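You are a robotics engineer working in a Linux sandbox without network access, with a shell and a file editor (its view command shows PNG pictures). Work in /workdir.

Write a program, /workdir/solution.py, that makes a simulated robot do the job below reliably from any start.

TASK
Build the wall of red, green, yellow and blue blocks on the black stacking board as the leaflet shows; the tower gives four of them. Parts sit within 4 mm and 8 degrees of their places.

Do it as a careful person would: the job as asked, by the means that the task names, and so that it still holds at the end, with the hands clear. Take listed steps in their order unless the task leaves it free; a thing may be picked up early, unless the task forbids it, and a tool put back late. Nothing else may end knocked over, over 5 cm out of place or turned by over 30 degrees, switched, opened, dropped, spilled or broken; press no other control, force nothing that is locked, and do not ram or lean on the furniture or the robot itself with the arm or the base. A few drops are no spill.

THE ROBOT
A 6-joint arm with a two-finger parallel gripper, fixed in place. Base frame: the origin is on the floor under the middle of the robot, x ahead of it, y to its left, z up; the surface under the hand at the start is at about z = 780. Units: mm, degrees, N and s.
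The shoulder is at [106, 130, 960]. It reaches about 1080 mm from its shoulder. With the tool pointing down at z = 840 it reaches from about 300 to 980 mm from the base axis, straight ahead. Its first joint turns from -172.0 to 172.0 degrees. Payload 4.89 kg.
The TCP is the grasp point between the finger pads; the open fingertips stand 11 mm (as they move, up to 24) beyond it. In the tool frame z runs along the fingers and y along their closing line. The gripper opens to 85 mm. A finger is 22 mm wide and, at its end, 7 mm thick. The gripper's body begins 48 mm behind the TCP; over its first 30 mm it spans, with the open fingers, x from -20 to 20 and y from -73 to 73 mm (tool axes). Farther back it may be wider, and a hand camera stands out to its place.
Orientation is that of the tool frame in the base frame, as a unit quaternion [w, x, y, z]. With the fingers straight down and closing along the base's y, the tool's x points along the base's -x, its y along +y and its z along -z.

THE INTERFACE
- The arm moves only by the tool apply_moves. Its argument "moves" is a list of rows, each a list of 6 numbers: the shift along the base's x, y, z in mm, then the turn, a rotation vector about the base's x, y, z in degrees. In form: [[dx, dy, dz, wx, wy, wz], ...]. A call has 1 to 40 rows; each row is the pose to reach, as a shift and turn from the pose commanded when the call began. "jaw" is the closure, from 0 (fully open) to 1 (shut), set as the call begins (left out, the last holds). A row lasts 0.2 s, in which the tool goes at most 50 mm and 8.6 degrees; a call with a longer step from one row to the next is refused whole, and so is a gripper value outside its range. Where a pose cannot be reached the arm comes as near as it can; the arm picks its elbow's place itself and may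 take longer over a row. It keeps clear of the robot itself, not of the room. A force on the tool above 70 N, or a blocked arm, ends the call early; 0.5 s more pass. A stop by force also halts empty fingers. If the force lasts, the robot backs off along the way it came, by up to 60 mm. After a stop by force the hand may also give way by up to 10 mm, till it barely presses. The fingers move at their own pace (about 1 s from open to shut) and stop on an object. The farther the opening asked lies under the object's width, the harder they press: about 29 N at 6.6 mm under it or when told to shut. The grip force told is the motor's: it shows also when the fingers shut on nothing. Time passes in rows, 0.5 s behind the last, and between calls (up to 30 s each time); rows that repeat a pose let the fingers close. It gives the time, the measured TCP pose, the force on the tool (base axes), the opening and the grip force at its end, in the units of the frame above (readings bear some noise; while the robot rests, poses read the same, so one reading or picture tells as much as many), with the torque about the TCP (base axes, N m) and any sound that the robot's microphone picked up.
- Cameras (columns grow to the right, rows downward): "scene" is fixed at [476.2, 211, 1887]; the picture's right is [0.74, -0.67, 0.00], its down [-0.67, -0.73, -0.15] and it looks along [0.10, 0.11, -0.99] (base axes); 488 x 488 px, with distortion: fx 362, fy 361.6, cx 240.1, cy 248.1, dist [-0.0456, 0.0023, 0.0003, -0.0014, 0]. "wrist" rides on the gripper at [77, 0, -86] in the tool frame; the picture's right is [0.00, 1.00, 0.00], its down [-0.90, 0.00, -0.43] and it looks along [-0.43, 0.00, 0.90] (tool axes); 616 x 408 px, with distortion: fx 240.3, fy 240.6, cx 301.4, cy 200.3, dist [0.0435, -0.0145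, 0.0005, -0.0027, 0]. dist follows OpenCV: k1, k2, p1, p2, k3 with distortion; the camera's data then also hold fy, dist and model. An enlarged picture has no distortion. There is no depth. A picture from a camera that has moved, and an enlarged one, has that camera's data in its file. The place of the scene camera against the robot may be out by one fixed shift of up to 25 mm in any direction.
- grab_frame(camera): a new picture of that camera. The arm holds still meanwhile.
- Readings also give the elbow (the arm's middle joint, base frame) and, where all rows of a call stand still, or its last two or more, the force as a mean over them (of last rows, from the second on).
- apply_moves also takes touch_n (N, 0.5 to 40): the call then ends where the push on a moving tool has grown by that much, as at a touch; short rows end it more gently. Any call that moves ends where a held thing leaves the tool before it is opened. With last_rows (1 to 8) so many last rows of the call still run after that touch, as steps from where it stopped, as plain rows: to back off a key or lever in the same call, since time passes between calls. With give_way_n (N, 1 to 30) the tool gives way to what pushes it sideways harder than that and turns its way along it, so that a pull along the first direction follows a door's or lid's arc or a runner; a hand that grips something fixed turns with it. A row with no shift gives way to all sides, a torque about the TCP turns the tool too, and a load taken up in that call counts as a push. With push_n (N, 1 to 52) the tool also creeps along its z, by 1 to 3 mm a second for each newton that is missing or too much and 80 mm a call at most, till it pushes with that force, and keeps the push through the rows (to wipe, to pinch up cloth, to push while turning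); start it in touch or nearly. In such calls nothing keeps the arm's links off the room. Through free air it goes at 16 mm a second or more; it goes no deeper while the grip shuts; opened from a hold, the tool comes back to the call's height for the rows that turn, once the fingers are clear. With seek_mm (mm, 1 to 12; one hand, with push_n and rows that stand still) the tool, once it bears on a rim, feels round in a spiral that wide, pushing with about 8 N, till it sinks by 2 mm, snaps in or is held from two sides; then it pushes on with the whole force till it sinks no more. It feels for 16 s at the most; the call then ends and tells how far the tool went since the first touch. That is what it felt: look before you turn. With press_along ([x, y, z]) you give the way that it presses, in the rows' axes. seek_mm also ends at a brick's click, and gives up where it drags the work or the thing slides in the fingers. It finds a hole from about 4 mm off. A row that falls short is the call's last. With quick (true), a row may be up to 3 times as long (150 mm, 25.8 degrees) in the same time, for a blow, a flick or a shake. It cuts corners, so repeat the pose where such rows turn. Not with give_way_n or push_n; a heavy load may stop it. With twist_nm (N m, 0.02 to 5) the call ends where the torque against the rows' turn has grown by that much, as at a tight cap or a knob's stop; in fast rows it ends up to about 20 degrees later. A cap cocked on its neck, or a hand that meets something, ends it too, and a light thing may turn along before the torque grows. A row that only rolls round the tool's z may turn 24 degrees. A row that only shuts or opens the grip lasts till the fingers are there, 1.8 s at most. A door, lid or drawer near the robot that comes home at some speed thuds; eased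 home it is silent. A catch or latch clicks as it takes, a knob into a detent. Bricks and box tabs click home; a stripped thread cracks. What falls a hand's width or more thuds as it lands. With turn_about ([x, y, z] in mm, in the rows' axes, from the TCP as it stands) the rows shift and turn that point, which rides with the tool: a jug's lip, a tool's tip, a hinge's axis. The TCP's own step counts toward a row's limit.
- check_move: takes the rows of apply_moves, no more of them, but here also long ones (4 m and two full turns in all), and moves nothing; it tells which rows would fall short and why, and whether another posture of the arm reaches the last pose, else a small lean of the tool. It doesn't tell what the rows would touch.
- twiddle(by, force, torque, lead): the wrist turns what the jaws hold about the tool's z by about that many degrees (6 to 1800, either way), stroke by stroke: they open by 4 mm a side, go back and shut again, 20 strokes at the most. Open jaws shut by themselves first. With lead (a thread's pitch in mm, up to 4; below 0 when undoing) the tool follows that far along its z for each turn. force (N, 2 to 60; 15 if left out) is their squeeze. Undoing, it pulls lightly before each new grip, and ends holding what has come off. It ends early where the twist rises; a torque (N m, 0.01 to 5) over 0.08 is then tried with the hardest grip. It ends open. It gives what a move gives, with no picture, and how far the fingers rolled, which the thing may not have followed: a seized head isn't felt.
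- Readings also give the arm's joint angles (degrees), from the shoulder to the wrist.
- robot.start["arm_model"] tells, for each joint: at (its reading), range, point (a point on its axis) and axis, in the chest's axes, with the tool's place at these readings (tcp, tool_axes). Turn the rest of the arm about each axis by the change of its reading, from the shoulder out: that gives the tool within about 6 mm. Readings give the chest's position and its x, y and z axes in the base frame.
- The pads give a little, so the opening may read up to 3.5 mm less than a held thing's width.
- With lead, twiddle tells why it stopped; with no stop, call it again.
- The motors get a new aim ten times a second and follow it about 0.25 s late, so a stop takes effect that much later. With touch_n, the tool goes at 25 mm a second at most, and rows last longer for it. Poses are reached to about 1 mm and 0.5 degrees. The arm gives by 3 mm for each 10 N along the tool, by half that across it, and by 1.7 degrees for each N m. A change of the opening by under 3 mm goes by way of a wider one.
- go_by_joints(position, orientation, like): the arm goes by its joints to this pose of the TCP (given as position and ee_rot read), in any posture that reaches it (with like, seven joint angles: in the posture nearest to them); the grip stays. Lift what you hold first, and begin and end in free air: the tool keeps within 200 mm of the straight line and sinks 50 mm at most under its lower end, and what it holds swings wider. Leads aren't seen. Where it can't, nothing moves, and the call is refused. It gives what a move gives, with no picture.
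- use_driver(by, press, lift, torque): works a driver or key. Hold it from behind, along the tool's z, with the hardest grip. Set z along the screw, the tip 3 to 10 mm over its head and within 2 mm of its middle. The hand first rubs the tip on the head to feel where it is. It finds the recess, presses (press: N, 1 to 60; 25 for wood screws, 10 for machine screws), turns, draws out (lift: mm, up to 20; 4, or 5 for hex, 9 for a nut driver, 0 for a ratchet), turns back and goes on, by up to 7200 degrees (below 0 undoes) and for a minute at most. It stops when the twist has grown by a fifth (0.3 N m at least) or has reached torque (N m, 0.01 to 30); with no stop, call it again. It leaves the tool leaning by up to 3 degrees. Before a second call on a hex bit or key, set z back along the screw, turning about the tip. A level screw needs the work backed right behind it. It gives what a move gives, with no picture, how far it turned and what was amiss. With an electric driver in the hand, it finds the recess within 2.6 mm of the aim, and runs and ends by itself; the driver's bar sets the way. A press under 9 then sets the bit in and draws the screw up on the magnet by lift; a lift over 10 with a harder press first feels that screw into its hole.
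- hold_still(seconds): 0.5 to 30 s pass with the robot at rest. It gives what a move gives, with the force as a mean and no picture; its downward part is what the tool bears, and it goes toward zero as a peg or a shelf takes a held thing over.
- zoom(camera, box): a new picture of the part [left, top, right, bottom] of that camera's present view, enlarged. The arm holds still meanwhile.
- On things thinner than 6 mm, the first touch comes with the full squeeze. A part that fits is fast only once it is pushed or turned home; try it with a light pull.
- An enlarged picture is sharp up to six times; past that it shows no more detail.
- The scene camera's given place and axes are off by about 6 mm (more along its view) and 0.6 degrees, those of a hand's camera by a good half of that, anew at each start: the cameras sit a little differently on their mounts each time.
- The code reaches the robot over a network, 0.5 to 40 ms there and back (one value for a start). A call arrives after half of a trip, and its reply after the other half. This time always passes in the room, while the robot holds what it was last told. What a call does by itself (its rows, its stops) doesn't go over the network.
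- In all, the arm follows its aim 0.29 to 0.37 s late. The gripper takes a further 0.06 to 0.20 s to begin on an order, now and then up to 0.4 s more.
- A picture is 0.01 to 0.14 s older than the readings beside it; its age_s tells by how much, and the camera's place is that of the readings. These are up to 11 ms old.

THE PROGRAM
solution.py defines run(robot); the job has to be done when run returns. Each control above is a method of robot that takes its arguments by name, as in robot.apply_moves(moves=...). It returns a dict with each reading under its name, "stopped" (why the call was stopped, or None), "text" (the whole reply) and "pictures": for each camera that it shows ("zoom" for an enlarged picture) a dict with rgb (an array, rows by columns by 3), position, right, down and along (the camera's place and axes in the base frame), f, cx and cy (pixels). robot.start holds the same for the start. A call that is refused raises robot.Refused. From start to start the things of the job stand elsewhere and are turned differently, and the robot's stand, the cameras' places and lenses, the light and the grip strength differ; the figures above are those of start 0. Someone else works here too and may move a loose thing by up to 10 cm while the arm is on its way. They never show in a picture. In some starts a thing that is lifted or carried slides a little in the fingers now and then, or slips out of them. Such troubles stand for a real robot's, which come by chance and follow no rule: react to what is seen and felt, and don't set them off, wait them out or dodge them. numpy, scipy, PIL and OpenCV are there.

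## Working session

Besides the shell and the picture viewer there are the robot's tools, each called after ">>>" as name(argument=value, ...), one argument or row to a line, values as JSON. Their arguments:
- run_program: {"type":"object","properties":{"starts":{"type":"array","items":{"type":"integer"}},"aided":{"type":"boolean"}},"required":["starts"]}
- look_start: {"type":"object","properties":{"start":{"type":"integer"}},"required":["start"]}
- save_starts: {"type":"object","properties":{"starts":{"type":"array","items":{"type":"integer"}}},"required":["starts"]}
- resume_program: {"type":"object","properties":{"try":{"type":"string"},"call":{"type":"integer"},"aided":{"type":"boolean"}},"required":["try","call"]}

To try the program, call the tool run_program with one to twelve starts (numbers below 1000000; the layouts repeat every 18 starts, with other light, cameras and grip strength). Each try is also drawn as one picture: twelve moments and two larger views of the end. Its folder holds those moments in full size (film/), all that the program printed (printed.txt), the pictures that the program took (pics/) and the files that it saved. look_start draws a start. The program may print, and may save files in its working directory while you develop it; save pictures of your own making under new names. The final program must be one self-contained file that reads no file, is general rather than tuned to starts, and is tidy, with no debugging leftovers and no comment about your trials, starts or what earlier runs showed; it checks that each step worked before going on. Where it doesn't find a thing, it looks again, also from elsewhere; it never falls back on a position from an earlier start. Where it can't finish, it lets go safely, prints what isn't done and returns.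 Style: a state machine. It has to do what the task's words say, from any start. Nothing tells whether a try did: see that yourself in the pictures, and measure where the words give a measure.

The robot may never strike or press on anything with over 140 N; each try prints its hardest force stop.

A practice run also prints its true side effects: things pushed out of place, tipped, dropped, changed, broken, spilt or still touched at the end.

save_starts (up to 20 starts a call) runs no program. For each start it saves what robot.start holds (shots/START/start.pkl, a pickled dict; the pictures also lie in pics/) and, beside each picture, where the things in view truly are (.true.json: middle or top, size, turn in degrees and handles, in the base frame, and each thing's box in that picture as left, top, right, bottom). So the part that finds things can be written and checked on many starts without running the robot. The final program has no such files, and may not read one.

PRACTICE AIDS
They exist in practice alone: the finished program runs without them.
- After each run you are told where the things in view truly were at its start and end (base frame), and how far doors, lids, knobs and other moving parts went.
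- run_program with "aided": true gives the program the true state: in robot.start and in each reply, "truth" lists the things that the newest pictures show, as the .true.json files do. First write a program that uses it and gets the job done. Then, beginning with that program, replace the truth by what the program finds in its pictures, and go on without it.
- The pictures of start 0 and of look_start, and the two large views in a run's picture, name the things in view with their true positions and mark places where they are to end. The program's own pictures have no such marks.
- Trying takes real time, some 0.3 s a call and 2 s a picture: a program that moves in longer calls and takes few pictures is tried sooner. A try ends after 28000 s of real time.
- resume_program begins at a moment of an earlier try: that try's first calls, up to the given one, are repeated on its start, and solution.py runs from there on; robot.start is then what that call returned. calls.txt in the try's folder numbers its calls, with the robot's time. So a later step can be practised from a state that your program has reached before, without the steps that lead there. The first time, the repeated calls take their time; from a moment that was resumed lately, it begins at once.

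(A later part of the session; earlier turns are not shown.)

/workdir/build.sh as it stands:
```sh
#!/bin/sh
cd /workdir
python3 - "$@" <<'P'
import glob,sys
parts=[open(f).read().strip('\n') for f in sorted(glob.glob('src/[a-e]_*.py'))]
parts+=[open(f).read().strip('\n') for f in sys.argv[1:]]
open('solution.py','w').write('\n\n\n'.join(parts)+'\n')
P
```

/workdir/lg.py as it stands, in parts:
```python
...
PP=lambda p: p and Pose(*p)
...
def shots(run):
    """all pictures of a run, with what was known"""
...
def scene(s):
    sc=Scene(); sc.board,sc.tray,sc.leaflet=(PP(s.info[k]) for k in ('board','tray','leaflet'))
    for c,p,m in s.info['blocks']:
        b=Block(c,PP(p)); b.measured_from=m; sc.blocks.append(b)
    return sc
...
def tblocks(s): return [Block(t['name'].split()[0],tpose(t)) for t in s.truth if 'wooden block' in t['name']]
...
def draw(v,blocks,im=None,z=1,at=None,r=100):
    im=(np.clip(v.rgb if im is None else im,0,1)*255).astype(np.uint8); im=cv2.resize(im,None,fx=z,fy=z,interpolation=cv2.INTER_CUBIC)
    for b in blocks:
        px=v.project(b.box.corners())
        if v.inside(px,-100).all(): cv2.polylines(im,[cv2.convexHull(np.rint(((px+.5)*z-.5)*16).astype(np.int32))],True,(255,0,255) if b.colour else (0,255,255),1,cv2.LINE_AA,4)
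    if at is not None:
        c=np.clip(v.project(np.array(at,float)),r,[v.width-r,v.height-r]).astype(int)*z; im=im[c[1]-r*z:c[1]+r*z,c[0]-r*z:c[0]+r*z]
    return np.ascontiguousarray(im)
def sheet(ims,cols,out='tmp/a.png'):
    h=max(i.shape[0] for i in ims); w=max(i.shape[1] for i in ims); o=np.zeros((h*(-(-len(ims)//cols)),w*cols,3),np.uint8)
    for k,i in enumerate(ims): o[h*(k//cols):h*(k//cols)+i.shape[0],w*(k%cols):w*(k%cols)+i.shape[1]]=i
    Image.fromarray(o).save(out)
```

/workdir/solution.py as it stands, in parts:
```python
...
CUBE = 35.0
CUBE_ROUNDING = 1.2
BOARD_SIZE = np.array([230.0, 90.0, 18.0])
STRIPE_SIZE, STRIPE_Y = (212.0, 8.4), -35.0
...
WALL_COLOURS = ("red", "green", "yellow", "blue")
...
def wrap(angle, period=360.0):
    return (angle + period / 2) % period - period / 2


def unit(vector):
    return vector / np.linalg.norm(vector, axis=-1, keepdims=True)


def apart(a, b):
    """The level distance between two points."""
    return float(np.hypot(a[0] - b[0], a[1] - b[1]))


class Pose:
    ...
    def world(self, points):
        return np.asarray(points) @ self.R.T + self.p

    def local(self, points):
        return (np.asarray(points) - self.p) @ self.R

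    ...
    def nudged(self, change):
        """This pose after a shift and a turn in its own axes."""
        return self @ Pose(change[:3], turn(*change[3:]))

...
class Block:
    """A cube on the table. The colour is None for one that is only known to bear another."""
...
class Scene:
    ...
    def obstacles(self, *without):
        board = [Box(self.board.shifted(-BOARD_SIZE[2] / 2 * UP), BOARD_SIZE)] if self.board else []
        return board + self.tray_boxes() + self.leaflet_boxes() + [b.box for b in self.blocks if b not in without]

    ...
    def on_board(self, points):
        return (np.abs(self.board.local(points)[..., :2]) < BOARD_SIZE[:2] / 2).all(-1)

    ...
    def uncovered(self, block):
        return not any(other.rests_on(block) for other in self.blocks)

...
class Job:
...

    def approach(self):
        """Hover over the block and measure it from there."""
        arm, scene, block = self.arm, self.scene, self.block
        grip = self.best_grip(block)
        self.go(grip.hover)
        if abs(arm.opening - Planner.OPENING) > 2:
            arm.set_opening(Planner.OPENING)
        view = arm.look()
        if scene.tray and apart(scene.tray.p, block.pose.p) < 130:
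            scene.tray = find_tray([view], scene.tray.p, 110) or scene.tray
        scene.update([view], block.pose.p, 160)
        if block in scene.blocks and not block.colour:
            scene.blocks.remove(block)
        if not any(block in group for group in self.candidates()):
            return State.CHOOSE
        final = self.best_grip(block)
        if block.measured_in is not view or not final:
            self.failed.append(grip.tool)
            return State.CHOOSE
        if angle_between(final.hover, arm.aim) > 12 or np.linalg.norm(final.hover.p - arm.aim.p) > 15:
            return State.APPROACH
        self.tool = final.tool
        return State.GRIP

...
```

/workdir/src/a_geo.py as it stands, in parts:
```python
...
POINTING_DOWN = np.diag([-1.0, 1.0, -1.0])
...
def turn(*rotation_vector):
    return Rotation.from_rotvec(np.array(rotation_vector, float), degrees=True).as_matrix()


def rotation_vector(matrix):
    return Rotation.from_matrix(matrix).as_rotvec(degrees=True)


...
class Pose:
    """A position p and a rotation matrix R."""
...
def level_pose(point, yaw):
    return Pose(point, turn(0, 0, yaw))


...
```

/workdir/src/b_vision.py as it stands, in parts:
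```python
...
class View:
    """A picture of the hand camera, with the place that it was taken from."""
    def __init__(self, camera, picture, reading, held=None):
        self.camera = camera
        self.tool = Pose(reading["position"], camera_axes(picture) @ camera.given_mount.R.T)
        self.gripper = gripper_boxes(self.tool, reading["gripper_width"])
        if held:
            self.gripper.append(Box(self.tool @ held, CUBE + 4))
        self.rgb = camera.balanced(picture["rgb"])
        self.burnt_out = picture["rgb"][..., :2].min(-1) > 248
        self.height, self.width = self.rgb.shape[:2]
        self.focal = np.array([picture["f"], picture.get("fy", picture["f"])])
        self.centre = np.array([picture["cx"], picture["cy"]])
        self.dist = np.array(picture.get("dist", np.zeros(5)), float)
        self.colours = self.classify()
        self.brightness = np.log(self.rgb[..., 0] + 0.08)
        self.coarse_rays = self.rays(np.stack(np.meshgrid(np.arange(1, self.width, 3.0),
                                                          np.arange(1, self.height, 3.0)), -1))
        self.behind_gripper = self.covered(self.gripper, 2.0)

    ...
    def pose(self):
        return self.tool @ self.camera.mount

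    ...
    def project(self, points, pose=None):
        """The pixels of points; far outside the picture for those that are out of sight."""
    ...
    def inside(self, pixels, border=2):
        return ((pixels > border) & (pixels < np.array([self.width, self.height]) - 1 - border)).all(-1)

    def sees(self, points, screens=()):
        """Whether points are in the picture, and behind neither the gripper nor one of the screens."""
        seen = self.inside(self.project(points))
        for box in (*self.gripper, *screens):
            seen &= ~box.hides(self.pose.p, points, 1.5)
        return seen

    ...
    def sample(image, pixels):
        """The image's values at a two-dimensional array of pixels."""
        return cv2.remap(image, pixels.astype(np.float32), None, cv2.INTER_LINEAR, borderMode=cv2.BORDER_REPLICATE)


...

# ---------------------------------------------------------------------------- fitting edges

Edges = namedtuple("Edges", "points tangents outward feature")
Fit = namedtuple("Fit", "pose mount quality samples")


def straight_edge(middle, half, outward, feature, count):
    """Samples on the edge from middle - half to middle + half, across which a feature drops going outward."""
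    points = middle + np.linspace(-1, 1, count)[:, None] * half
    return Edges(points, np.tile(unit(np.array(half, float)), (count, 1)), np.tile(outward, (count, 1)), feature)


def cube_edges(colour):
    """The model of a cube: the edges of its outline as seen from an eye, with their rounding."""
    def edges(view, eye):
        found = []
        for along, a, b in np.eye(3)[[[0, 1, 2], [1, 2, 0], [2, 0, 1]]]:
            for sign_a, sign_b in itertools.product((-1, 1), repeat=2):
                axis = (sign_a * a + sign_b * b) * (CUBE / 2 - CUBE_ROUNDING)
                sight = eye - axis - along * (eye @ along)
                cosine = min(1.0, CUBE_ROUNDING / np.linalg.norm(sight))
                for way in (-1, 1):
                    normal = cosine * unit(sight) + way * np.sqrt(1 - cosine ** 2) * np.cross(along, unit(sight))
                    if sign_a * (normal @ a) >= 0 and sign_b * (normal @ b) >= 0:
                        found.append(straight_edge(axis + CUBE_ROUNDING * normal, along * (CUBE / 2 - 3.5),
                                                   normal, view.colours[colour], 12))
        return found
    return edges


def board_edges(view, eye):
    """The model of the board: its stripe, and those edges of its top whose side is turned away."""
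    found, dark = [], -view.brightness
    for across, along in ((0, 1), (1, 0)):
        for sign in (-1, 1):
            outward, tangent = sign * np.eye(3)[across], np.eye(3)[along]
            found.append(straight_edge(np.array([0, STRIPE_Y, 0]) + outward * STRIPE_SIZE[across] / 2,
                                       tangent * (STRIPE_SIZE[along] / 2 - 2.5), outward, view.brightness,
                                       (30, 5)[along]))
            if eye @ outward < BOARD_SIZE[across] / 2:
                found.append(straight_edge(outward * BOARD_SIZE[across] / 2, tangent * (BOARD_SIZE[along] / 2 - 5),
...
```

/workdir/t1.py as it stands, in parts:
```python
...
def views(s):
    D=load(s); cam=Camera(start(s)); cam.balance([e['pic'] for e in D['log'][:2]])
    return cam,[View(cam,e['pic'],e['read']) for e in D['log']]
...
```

View /workdir/tmp/a.png

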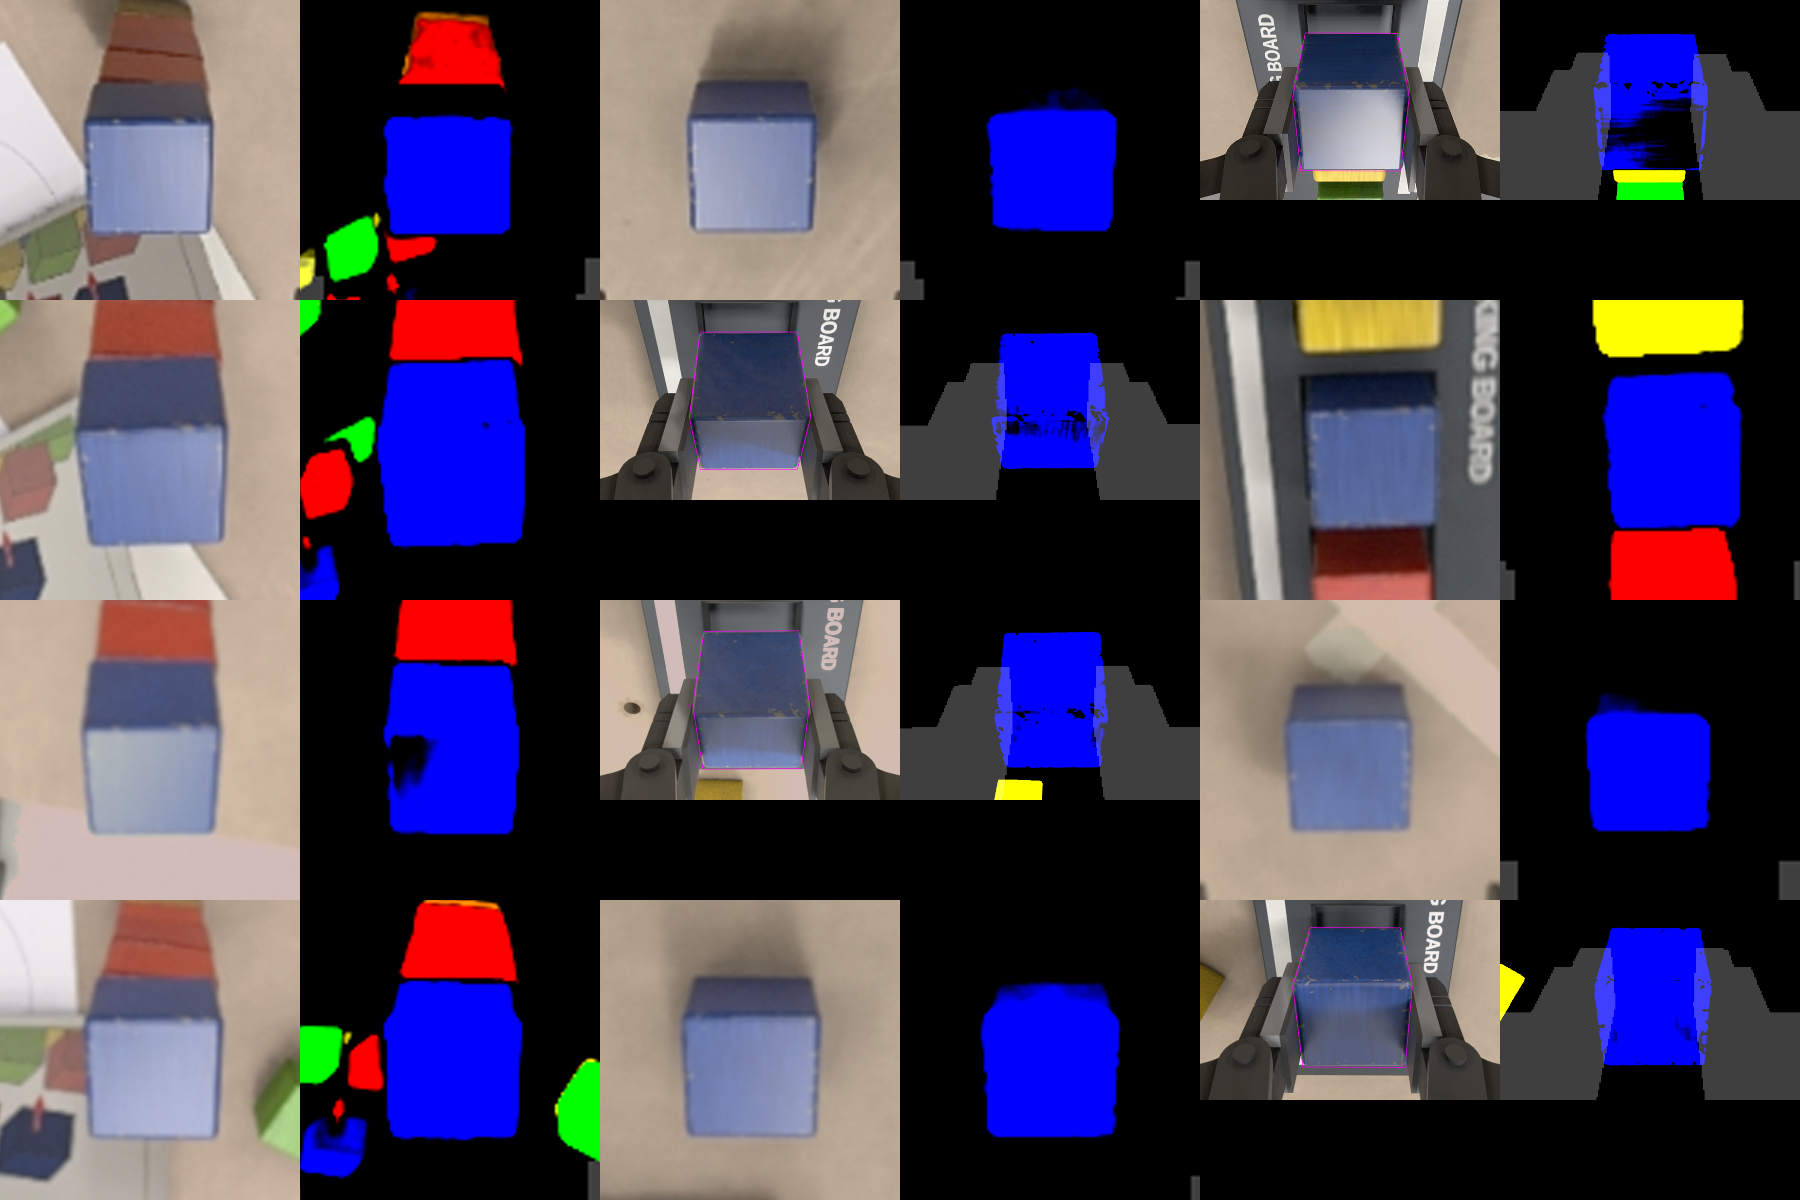

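```bash
cd /workdir && cp -r src src_v1 && cp solution.py old_solution.py && python3 - <<'E'
s=open('src/b_vision.py').read()
i=s.index('# ---------------------------------------------------------------------------- fitting edges')
s=s[:i]+'''# ---------------------------------------------------------------------------- fitting edges

# Samples on a model's edge. Going outward across it a feature drops; with any_contrast, other changes count too.
Edge = namedtuple("Edge", "points tangent outward feature any_contrast")
Fit = namedtuple("Fit", "pose mount quality samples")


def straight_edge(middle, half, count, outward, feature, any_contrast=False):
    return Edge(middle + np.linspace(-1, 1, count)[:, None] * half, unit(half), outward, feature, any_contrast)


def cube_edges(colour):
    """The model of a cube: the rounded edges that an eye sees, of its outline and between its faces."""
    def edges(view, eye):
        for along, a, b in np.eye(3)[[[0, 1, 2], [1, 2, 0], [2, 0, 1]]]:
            for out_a, out_b in itertools.product((-a, a), (-b, b)):
                axis = (out_a + out_b) * (CUBE / 2 - CUBE_ROUNDING)
                sight = unit(eye - axis - along * (eye @ along))
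                if max(sight @ out_a, sight @ out_b) <= 0:
                    continue
                outward = np.cross(along, sight) * np.sign(np.cross(along, sight) @ axis + 1e-9)
                inner = min(sight @ out_a, sight @ out_b) > 0.1
                yield straight_edge(axis + CUBE_ROUNDING * (unit(axis) if inner else outward), along * (CUBE / 2 - 3.5),
                                    12, outward, None if inner else 0.4 * view.colours[colour], True)
    return edges


def board_edges(view, eye):
    """The model of the board: its stripe, and those edges of its top whose side is turned away."""
    bright = view.tones[..., 0]
    for (across, along), sign in itertools.product(((0, 1), (1, 0)), (-1, 1)):
        outward, tangent = sign * np.eye(3)[across], np.eye(3)[along]
        yield straight_edge(np.array([0, STRIPE_Y, 0]) + outward * STRIPE_SIZE[across] / 2,
                            tangent * (STRIPE_SIZE[along] / 2 - 2.5), (30, 5)[along], outward, bright)
        if eye @ outward < BOARD_SIZE[across] / 2:
            yield straight_edge(outward * BOARD_SIZE[across] / 2, tangent * (BOARD_SIZE[along] / 2 - 5),
                                (24, 16)[along], outward, -bright)


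class Crossing:
    """Search lines across one edge of a model in a view, and how strong a step lies at each offset along them.

    Offsets are counted in half pixels, or in larger steps where the picture is enlarged.
    """

    def __init__(self, view, edge, seen, pose, eye, reach):
        self.view, self.points = view, edge.points[seen]
        self.pixels, ahead, outside = (view.project(pose.world(self.points + shift), eye)
                                       for shift in (0, edge.tangent, edge.outward))
        normals = unit(ahead - self.pixels + 1e-9) @ [[0, 1], [-1, 0]]
        scale = view.scale(pose.world(self.points)).mean()
        self.step = max(0.5, 0.2 * scale)
        self.normals = normals * np.sign((normals * (outside - self.pixels)).sum(1))[:, None]
        self.reach = max(3, round(reach * scale / self.step))
        line = self.along(np.arange(-self.reach - 4, self.reach + 5))
        self.strength = np.zeros((len(line), 2 * self.reach + 1))
        if edge.feature is not None:
            self.strength += self.drop(view.sample(edge.feature, line))
        if edge.any_contrast:
            contrast = np.linalg.norm(self.drop(view.sample(view.tones, line)), axis=-1)
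            self.strength += 0.6 * contrast / (contrast + 0.15)

    def along(self, offsets):
        return self.pixels[:, None] + self.step * offsets[..., None] * self.normals[:, None]

    @staticmethod
    def drop(profile):
        return sum(profile[:, 4 - k:-4 - k] - profile[:, 4 + k:profile.shape[1] - 4 + k] for k in (1, 2, 3, 4)) / 4

    def offsets(self, pose, eye):
        """Where the edge crosses the lines if the model and the camera have these poses."""
        return ((self.view.project(pose.world(self.points), eye) - self.pixels) * self.normals).sum(1) / self.step

    def peaks(self):
        """For each line the offset of the strongest step, and whether it is a clear one."""
        offsets = np.arange(-self.reach, self.reach + 1)
        best = (self.strength * (1 - 0.2 * (offsets / self.reach) ** 2)).argmax(1)
        found = offsets[best].astype(float)
        for _ in range(2):
            rgb = self.view.sample(self.view.rgb, self.along(found[:, None] + np.arange(-4, 5)))
            contrast = rgb[:, 0] - rgb[:, -1]
            share = np.einsum("nkc,nc->nk", rgb - rgb[:, -1:], contrast) / ((contrast ** 2).sum(1)[:, None] + 1e-6)
            found += np.clip(share.clip(0, 1).sum(1) - 4.5, -1, 1)
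        return found, self.strength[np.arange(len(best)), best] > 0.3


def crossings(views, model, pose, mount, reach, screens):
    """The crossings of all edges of a model that are in sight. With screens None, nothing can hide it."""
    found = []
    for view in views:
        eye = view.tool @ mount
        for edge in model(view, pose.local(eye.p)):
            points = pose.world(edge.points)
            seen = view.inside(view.project(points, eye), 6) & (screens is None or view.sees(points, screens))
            if seen.any():
                found.append(Crossing(view, edge, seen, pose, eye, reach))
    return found


def search_edges(views, model, pose, spans, screens):
    """Try a grid of shifts and turns, up to these spans along the model's axes; returns the pose that fits best."""
    mount = views[0].camera.mount
    basis = np.diag(np.array(spans, float))[np.array(spans) > 0]
    grid = np.array(list(itertools.product(np.linspace(-1, 1, 17), repeat=len(basis))))
    score = -4.0 * (grid ** 2).sum(1)
    for crossing in crossings(views, model, pose, mount, 1.5 * max(spans[:3]), screens):
        slopes = np.array([10 * crossing.offsets(pose.nudged(change / 10), crossing.view.pose) for change in basis])
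        cells = np.clip(np.rint(grid @ slopes).astype(int) + crossing.reach, 0, 2 * crossing.reach)
        score += crossing.strength[np.arange(len(crossing.points)), cells].sum(1)
    return pose.nudged(grid[score.argmax()] @ basis)


def fit_edges(views, model, pose, freedom, reach, screens, mount_freedom=(0,) * 6):
    """Move a model from a pose till its edges lie on those in the views.

    freedom tells how far it may plausibly shift and turn along each of its own axes, mount_freedom the same
    for the camera's mount, and reach how far off the edges may be at first. The quality of the fit is the
    share of the edge samples in sight that were found where they belong.
    """
    mount = views[0].camera.mount
    sigma = np.array([*freedom, *mount_freedom], float)
    basis = np.diag(sigma)[sigma > 0]
    state = np.zeros(len(basis))

    def placed(values):
        change = values @ basis
        return pose.nudged(change[:6]), mount.nudged(change[6:])

    def misfit(values):
        now, now_mount = placed(values)
        return (np.concatenate([line.offsets(now, line.view.tool @ now_mount) for line in lines]) - targets) / 1.6

    while reach > 0.5:
        lines = crossings(views, model, *placed(state), reach, screens)
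        if not lines:
            return Fit(pose, mount, 0.0, 0)
        targets, usable = map(np.concatenate, zip(*(line.peaks() for line in lines)))
        slopes = np.column_stack([(misfit(state + step) - misfit(state)) / 1e-3 for step in 1e-3 * np.eye(len(state))])
        for softness in (max(1.0, reach), max(1.0, reach / 2), 1.0, 1.0):
            errors = misfit(state)
            weighted = slopes.T * usable / (1 + (errors / softness) ** 2)
            state = state - np.linalg.solve(weighted @ slopes + np.eye(len(state)), weighted @ errors + state)
        reach /= 2
    return Fit(*placed(state), float((usable & (np.abs(misfit(state)) < 1.5)).mean()), len(usable))


def fit_cube(views, colour, pose, spans, screens):
    """Find a cube's edges within these spans of a pose."""
    model = cube_edges(colour)
    return fit_edges(views, model, search_edges(views, model, pose, spans, screens), np.array(spans) / 3, 1.5, screens)
'''
s=s.replace('self.brightness = np.log(self.rgb[..., 0] + 0.08)','self.tones = np.log(self.rgb + 0.08)')
open('src/b_vision.py','w').write(s)
E
./build.sh && cat > t12.py <<'E'
# cube fit errors vs truth, old and new
from lg import *
import old_solution as old
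rng=np.random.default_rng(0); res={}; bad=[]
for run in sys.argv[1:]:
    S=shots(run); cnt={}
    for s in S:
        if s.state in('approach','carry','release','inspect') and not s.zoom:
            cnt[s.state]=cnt.get(s.state,0)+1
            if cnt[s.state]>14: continue
            held=PP(s.next['held']) if s.state=='carry' else None
            v=view(s,held); vo=old.View(s.cam,s.pic,s.read,held)
            sc=scene(s); sc.blocks=tblocks(s)
            for b in sc.blocks:
                if b.colour not in WALL_COLOURS or np.linalg.norm(v.pose.p-b.pose.p)>280 or (s.state=='carry' and np.linalg.norm(b.pose.p-v.tool.p)<45): continue
                t=b.pose; g=t.nudged(rng.uniform(-1,1,6)*[3,3,0,0,0,4])
                for k in ('old','new'):
                    t0=time.time()
                    f=old.fit_edges([vo],old.cube_edges(b.colour),g,(6,6,0,0,0,10),6,sc.obstacles(b)) if k=='old' else fit_cube([v],b.colour,g,(6,6,0,0,0,10),sc.obstacles(b))
                    if f.samples>=30:
                        e=apart(f.pose.p,t.p)
                        res.setdefault((s.state,'wall' if sc.on_board(t.p) else 'loose','top' if sc.uncovered(b) else 'cov',k),[]).append([e,abs(wrap(f.pose.yaw-t.yaw)),f.quality,f.samples,time.time()-t0])
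                        if k=='new' and (e>2.4 or f.quality<.5) and sc.uncovered(b):
                            a=draw(v,[Block(b.colour,f.pose)],v.rgb**.7,z=3,at=t.p,r=45); cv2.putText(a,'%s %d %s q%.2f e%.1f n%d'%(run[9:],s.n,s.state[:3],f.quality,e,f.samples),(2,14),0,.5,(255,255,255)); bad.append(a)
for k,r in sorted(res.items()):
    r=np.array(r); print('%-42s n=%3d err med %.1f p90 %.1f max %.1f  >2.5: %2d yaw p90 %.1f  q med %.2f p10 %.2f  n %d  t %.2f'%(k,len(r),*np.percentile(r[:,0],[50,90,100]),(r[:,0]>2.5).sum(),np.percentile(r[:,1],90),*np.percentile(r[:,2],[50,10]),r[:,3].mean(),r[:,4].mean()))
print(len(bad)); sheet(bad[::max(1,len(bad)//24)][:24],6)
E
python3 t12.py 009_start2 009_start3 009_start8 009_start12
```

```text
('approach', 'loose', 'cov', 'new')        n=  2 err med 3.6 p90 4.8 max 5.2  >2.5:  1 yaw p90 0.9  q med 0.68 p10 0.59  n 41  t 0.02
('approach', 'loose', 'cov', 'old')        n=  5 err med 6.2 p90 8.3 max 8.9  >2.5:  5 yaw p90 10.6  q med 0.63 p10 0.58  n 37  t 0.02
('approach', 'loose', 'top', 'new')        n= 65 err med 0.7 p90 1.4 max 1.8  >2.5:  0 yaw p90 1.2  q med 0.98 p10 0.85  n 82  t 0.03
('approach', 'loose', 'top', 'old')        n= 64 err med 0.5 p90 1.1 max 1.4  >2.5:  0 yaw p90 1.5  q med 0.94 p10 0.59  n 65  t 0.03
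('approach', 'wall', 'cov', 'new')         n= 21 err med 0.7 p90 1.6 max 2.4  >2.5:  0 yaw p90 1.3  q med 1.00 p10 0.93  n 46  t 0.03
('approach', 'wall', 'cov', 'old')         n= 12 err med 1.2 p90 2.8 max 9.8  >2.5:  2 yaw p90 1.8  q med 1.00 p10 0.86  n 33  t 0.02
('approach', 'wall', 'top', 'new')         n= 40 err med 0.9 p90 1.7 max 2.3  >2.5:  0 yaw p90 1.4  q med 0.97 p10 0.91  n 69  t 0.03
('approach', 'wall', 'top', 'old')         n= 34 err med 0.7 p90 1.4 max 3.6  >2.5:  1 yaw p90 1.2  q med 0.94 p10 0.74  n 51  t 0.02
('carry', 'loose', 'top', 'new')           n= 23 err med 0.8 p90 2.0 max 2.7  >2.5:  1 yaw p90 1.9  q med 0.96 p10 0.89  n 95  t 0.04
('carry', 'loose', 'top', 'old')           n= 22 err med 0.6 p90 1.3 max 1.9  >2.5:  0 yaw p90 1.1  q med 0.95 p10 0.71  n 68  t 0.03
('carry', 'wall', 'cov', 'new')            n= 22 err med 0.6 p90 2.5 max 3.8  >2.5:  3 yaw p90 1.9  q med 1.00 p10 0.92  n 44  t 0.03
('carry', 'wall', 'cov', 'old')            n= 14 err med 0.8 p90 2.1 max 12.6  >2.5:  1 yaw p90 1.2  q med 1.00 p10 0.94  n 33  t 0.02
('carry', 'wall', 'top', 'new')            n= 76 err med 0.7 p90 1.6 max 2.1  >2.5:  0 yaw p90 1.2  q med 0.99 p10 0.87  n 58  t 0.03
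('carry', 'wall', 'top', 'old')            n= 59 err med 0.5 p90 2.2 max 8.1  >2.5:  4 yaw p90 1.6  q med 0.98 p10 0.83  n 50  t 0.02
('inspect', 'loose', 'top', 'new')         n=  6 err med 0.7 p90 1.0 max 1.0  >2.5:  0 yaw p90 0.9  q med 1.00 p10 0.95  n 36  t 0.03
('inspect', 'loose', 'top', 'old')         n=  4 err med 0.7 p90 4.6 max 6.1  >2.5:  1 yaw p90 0.7  q med 0.95 p10 0.71  n 30  t 0.02
('inspect', 'wall', 'cov', 'new')          n= 80 err med 0.7 p90 1.3 max 1.8  >2.5:  0 yaw p90 2.5  q med 1.00 p10 0.94  n 45  t 0.03
('inspect', 'wall', 'cov', 'old')          n= 26 err med 0.5 p90 1.1 max 1.6  >2.5:  0 yaw p90 2.0  q med 1.00 p10 0.96  n 36  t 0.02
('inspect', 'wall', 'top', 'new')          n= 79 err med 0.7 p90 1.3 max 1.7  >2.5:  0 yaw p90 2.1  q med 0.97 p10 0.89  n 82  t 0.03
('inspect', 'wall', 'top', 'old')          n= 79 err med 0.7 p90 1.9 max 5.7  >2.5:  4 yaw p90 2.4  q med 0.98 p10 0.71  n 49  t 0.02
('release', 'loose', 'top', 'new')         n= 40 err med 0.8 p90 1.3 max 2.5  >2.5:  0 yaw p90 1.5  q med 0.99 p10 0.91  n 91  t 0.03
('release', 'loose', 'top', 'old')         n= 40 err med 0.7 p90 1.3 max 2.2  >2.5:  0 yaw p90 1.2  q med 0.98 p10 0.74  n 69  t 0.03
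('release', 'wall', 'cov', 'new')          n= 31 err med 0.7 p90 2.7 max 4.7  >2.5:  4 yaw p90 2.8  q med 0.97 p10 0.86  n 45  t 0.03
('release', 'wall', 'cov', 'old')          n= 20 err med 1.1 p90 2.8 max 4.9  >2.5:  3 yaw p90 2.1  q med 1.00 p10 0.84  n 35  t 0.02
('release', 'wall', 'top', 'new')          n=101 err med 0.7 p90 1.5 max 2.0  >2.5:  0 yaw p90 1.5  q med 0.97 p10 0.87  n 64  t 0.03
('release', 'wall', 'top', 'old')          n= 90 err med 0.6 p90 1.3 max 2.6  >2.5:  1 yaw p90 1.1  q med 0.91 p10 0.63  n 53  t 0.02
2
```

```bash
cd /workdir && cat > t13.py <<'E'
# in-hand fit errors vs truth
from lg import *
rng=np.random.default_rng(0); ims=[]
def draw_edges(v,c,pose,z=1):
    a=draw(v,[],v.rgb**.7,z=z)
    for e in cube_edges(c)(v,pose.local(v.pose.p)):
        for p in v.project(pose.world(e.points)): cv2.circle(a,np.rint(((p+.5)*z-.5)*16).astype(int),20,(255,0,255),-1,cv2.LINE_AA,4)
    return a
if __name__=='__main__':
  for run in sys.argv[1:]:
    S=shots(run); res={}
    for s in S:
        if s.state in('carry','set_down'):
            v=view(s); c=s.info['colour']; h=PP(s.info['held'])
            T=[b for b in tblocks(s) if b.colour==c and np.linalg.norm(b.pose.p-v.tool.p)<45]
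            if not T: continue
            t=T[0].pose
            g=level_pose(t.p+[0,0,-.5],(v.tool@h).yaw).nudged(rng.uniform(-1,1,6)*[3,0,3,0,6,0])
            f=fit_cube([v],c,g,(6,0,6,0,12,0),None)
            f=fit_edges([v],cube_edges(c),f.pose,(2,1,2,0,4,0),1.0,None)
            ax=turn(0,0,Pose(t.p,v.tool.R@POINTING_DOWN).yaw)
            e=(f.pose.p-t.p+[0,0,.5])@ax; pitch=rotation_vector(ax.T@turn(0,0,-wrap(f.pose.yaw-Pose(t.p,ax).yaw))@f.pose.R)[1]
            res.setdefault((s.state,c),[]).append([*e,pitch,f.quality])
            if s.zoom and len(res[s.state,c])==1: ims.append(draw_edges(v,c,f.pose)[:,100:520])
    print(run)
    for k,r in sorted(res.items()):
        r=np.array(r); print('  %-24s n=%2d mean'%(k,len(r)),r[:,:4].mean(0),'sd',r[:,:4].std(0),'q %.2f min %.2f'%(r[:,4].mean(),r[:,4].min()))
  sheet(ims,4)
E
python3 t13.py 009_start2 009_start3 009_start8 009_start12
```

```text
009_start2
  ('carry', 'blue')        n= 3 mean [ 3.  -0.1 -3.   1.3] sd [0.4 0.2 0.2 1.8] q 0.88 min 0.85
  ('carry', 'green')       n= 4 mean [ 2.2 -0.1 -1.8  2. ] sd [0.3 0.2 0.6 0.2] q 0.78 min 0.75
  ('carry', 'red')         n=11 mean [ 2.2 -0.1 -2.2  2.9] sd [0.5 0.2 0.6 1.1] q 0.85 min 0.77
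  ('carry', 'yellow')      n= 2 mean [ 1.8  0.1 -1.9  2.4] sd [0.3 0.4 1.  0.4] q 0.94 min 0.94
  ('set_down', 'blue')     n= 2 mean [ 2.6 -0.1 -1.5 -5.7] sd [0.2 0.2 0.5 5.1] q 0.86 min 0.85
  ('set_down', 'green')    n= 4 mean [ 1.7  0.2 -1.   4.1] sd [0.5 0.2 0.2 2.7] q 0.85 min 0.81
  ('set_down', 'red')      n= 9 mean [ 1.9  0.1 -1.3  3.4] sd [0.2 0.2 0.2 1.6] q 0.90 min 0.83
  ('set_down', 'yellow')   n= 2 mean [ 1.8 -0.3 -1.2  2.9] sd [0.  0.1 0.2 1.8] q 0.83 min 0.82
009_start3
  ('carry', 'blue')        n=16 mean [ 2.4  0.2 -1.4  0.7] sd [0.5 0.2 0.6 1.8] q 0.86 min 0.80
  ('carry', 'green')       n= 4 mean [ 1.3  0.4 -0.1  0.2] sd [0.4 0.1 0.3 0.6] q 0.79 min 0.74
  ('carry', 'red')         n=15 mean [ 1.9  0.3 -0.7  1.3] sd [0.4 0.2 0.5 1.9] q 0.82 min 0.70
  ('carry', 'yellow')      n=20 mean [ 1.5  0.4 -0.5  0.1] sd [0.4 0.2 0.4 0.5] q 0.88 min 0.85
  ('set_down', 'blue')     n=17 mean [ 1.8  0.5 -0.6 -0.3] sd [0.9 0.2 0.9 3.2] q 0.88 min 0.62
  ('set_down', 'green')    n= 4 mean [ 1.6  0.4 -0.3  0.8] sd [0.4 0.2 0.1 1.2] q 0.86 min 0.85
  ('set_down', 'red')      n=13 mean [ 1.7  0.5 -0.6  1.2] sd [0.5 0.2 0.3 2.3] q 0.88 min 0.70
  ('set_down', 'yellow')   n=13 mean [ 1.5  0.6 -0.2 -0.9] sd [0.8 0.2 0.8 2.7] q 0.87 min 0.55
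009_start8
  ('carry', 'blue')        n= 4 mean [ 2.  -0.4 -2.5  0.1] sd [0.3 0.2 0.7 2.3] q 0.92 min 0.90
  ('carry', 'green')       n= 2 mean [ 1.1 -0.5 -0.5  1.8] sd [0.3 0.1 0.1 1.9] q 0.90 min 0.89
  ('carry', 'red')         n= 3 mean [ 1.1 -0.2 -0.9  0.1] sd [0.6 0.1 0.2 0.9] q 0.84 min 0.83
  ('carry', 'yellow')      n= 2 mean [ 1.1 -0.4 -1.   0.7] sd [0.1 0.  0.2 0.3] q 0.94 min 0.93
  ('set_down', 'blue')     n= 3 mean [ 1.3 -0.4 -1.6 -2.5] sd [0.3 0.2 0.5 1.4] q 0.82 min 0.69
  ('set_down', 'green')    n= 2 mean [ 0.8 -0.4 -0.6  2.1] sd [0.1 0.2 0.  0.4] q 0.93 min 0.92
  ('set_down', 'red')      n= 3 mean [ 0.6 -0.2 -0.6  1.9] sd [0.3 0.2 0.  1.3] q 0.94 min 0.89
  ('set_down', 'yellow')   n= 2 mean [ 0.1 -0.2 -0.5  0.1] sd [0.2 0.2 0.2 0.5] q 0.96 min 0.94
009_start12
  ('carry', 'blue')        n= 3 mean [ 1.6  0.1 -1.7 -0.5] sd [0.3 0.2 0.4 1.2] q 0.88 min 0.83
  ('carry', 'green')       n= 4 mean [ 1.2  0.2 -0.2  0.7] sd [0.5 0.1 0.4 0.3] q 0.89 min 0.87
  ('carry', 'red')         n= 5 mean [ 0.9  0.2 -0.3  0.1] sd [0.5 0.2 0.7 0.6] q 0.85 min 0.79
  ('carry', 'yellow')      n= 4 mean [ 1.1  0.3 -0.7  0.6] sd [0.3 0.1 0.4 0.3] q 0.90 min 0.87
  ('set_down', 'blue')     n= 3 mean [ 2.1  0.1 -0.8 -1.2] sd [0.1 0.4 0.1 1.2] q 0.88 min 0.83
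  ('set_down', 'green')    n= 3 mean [ 1.1  0.2 -0.3  0.6] sd [0.3 0.2 0.3 1.2] q 0.93 min 0.90
  ('set_down', 'red')      n= 4 mean [ 1.3  0.2 -0.5  0.7] sd [0.2 0.2 0.2 0.7] q 0.94 min 0.92
  ('set_down', 'yellow')   n= 4 mean [ 1.3  0.4 -0.5  0.7] sd [0.2 0.2 0.5 1. ] q 0.92 min 0.89
```

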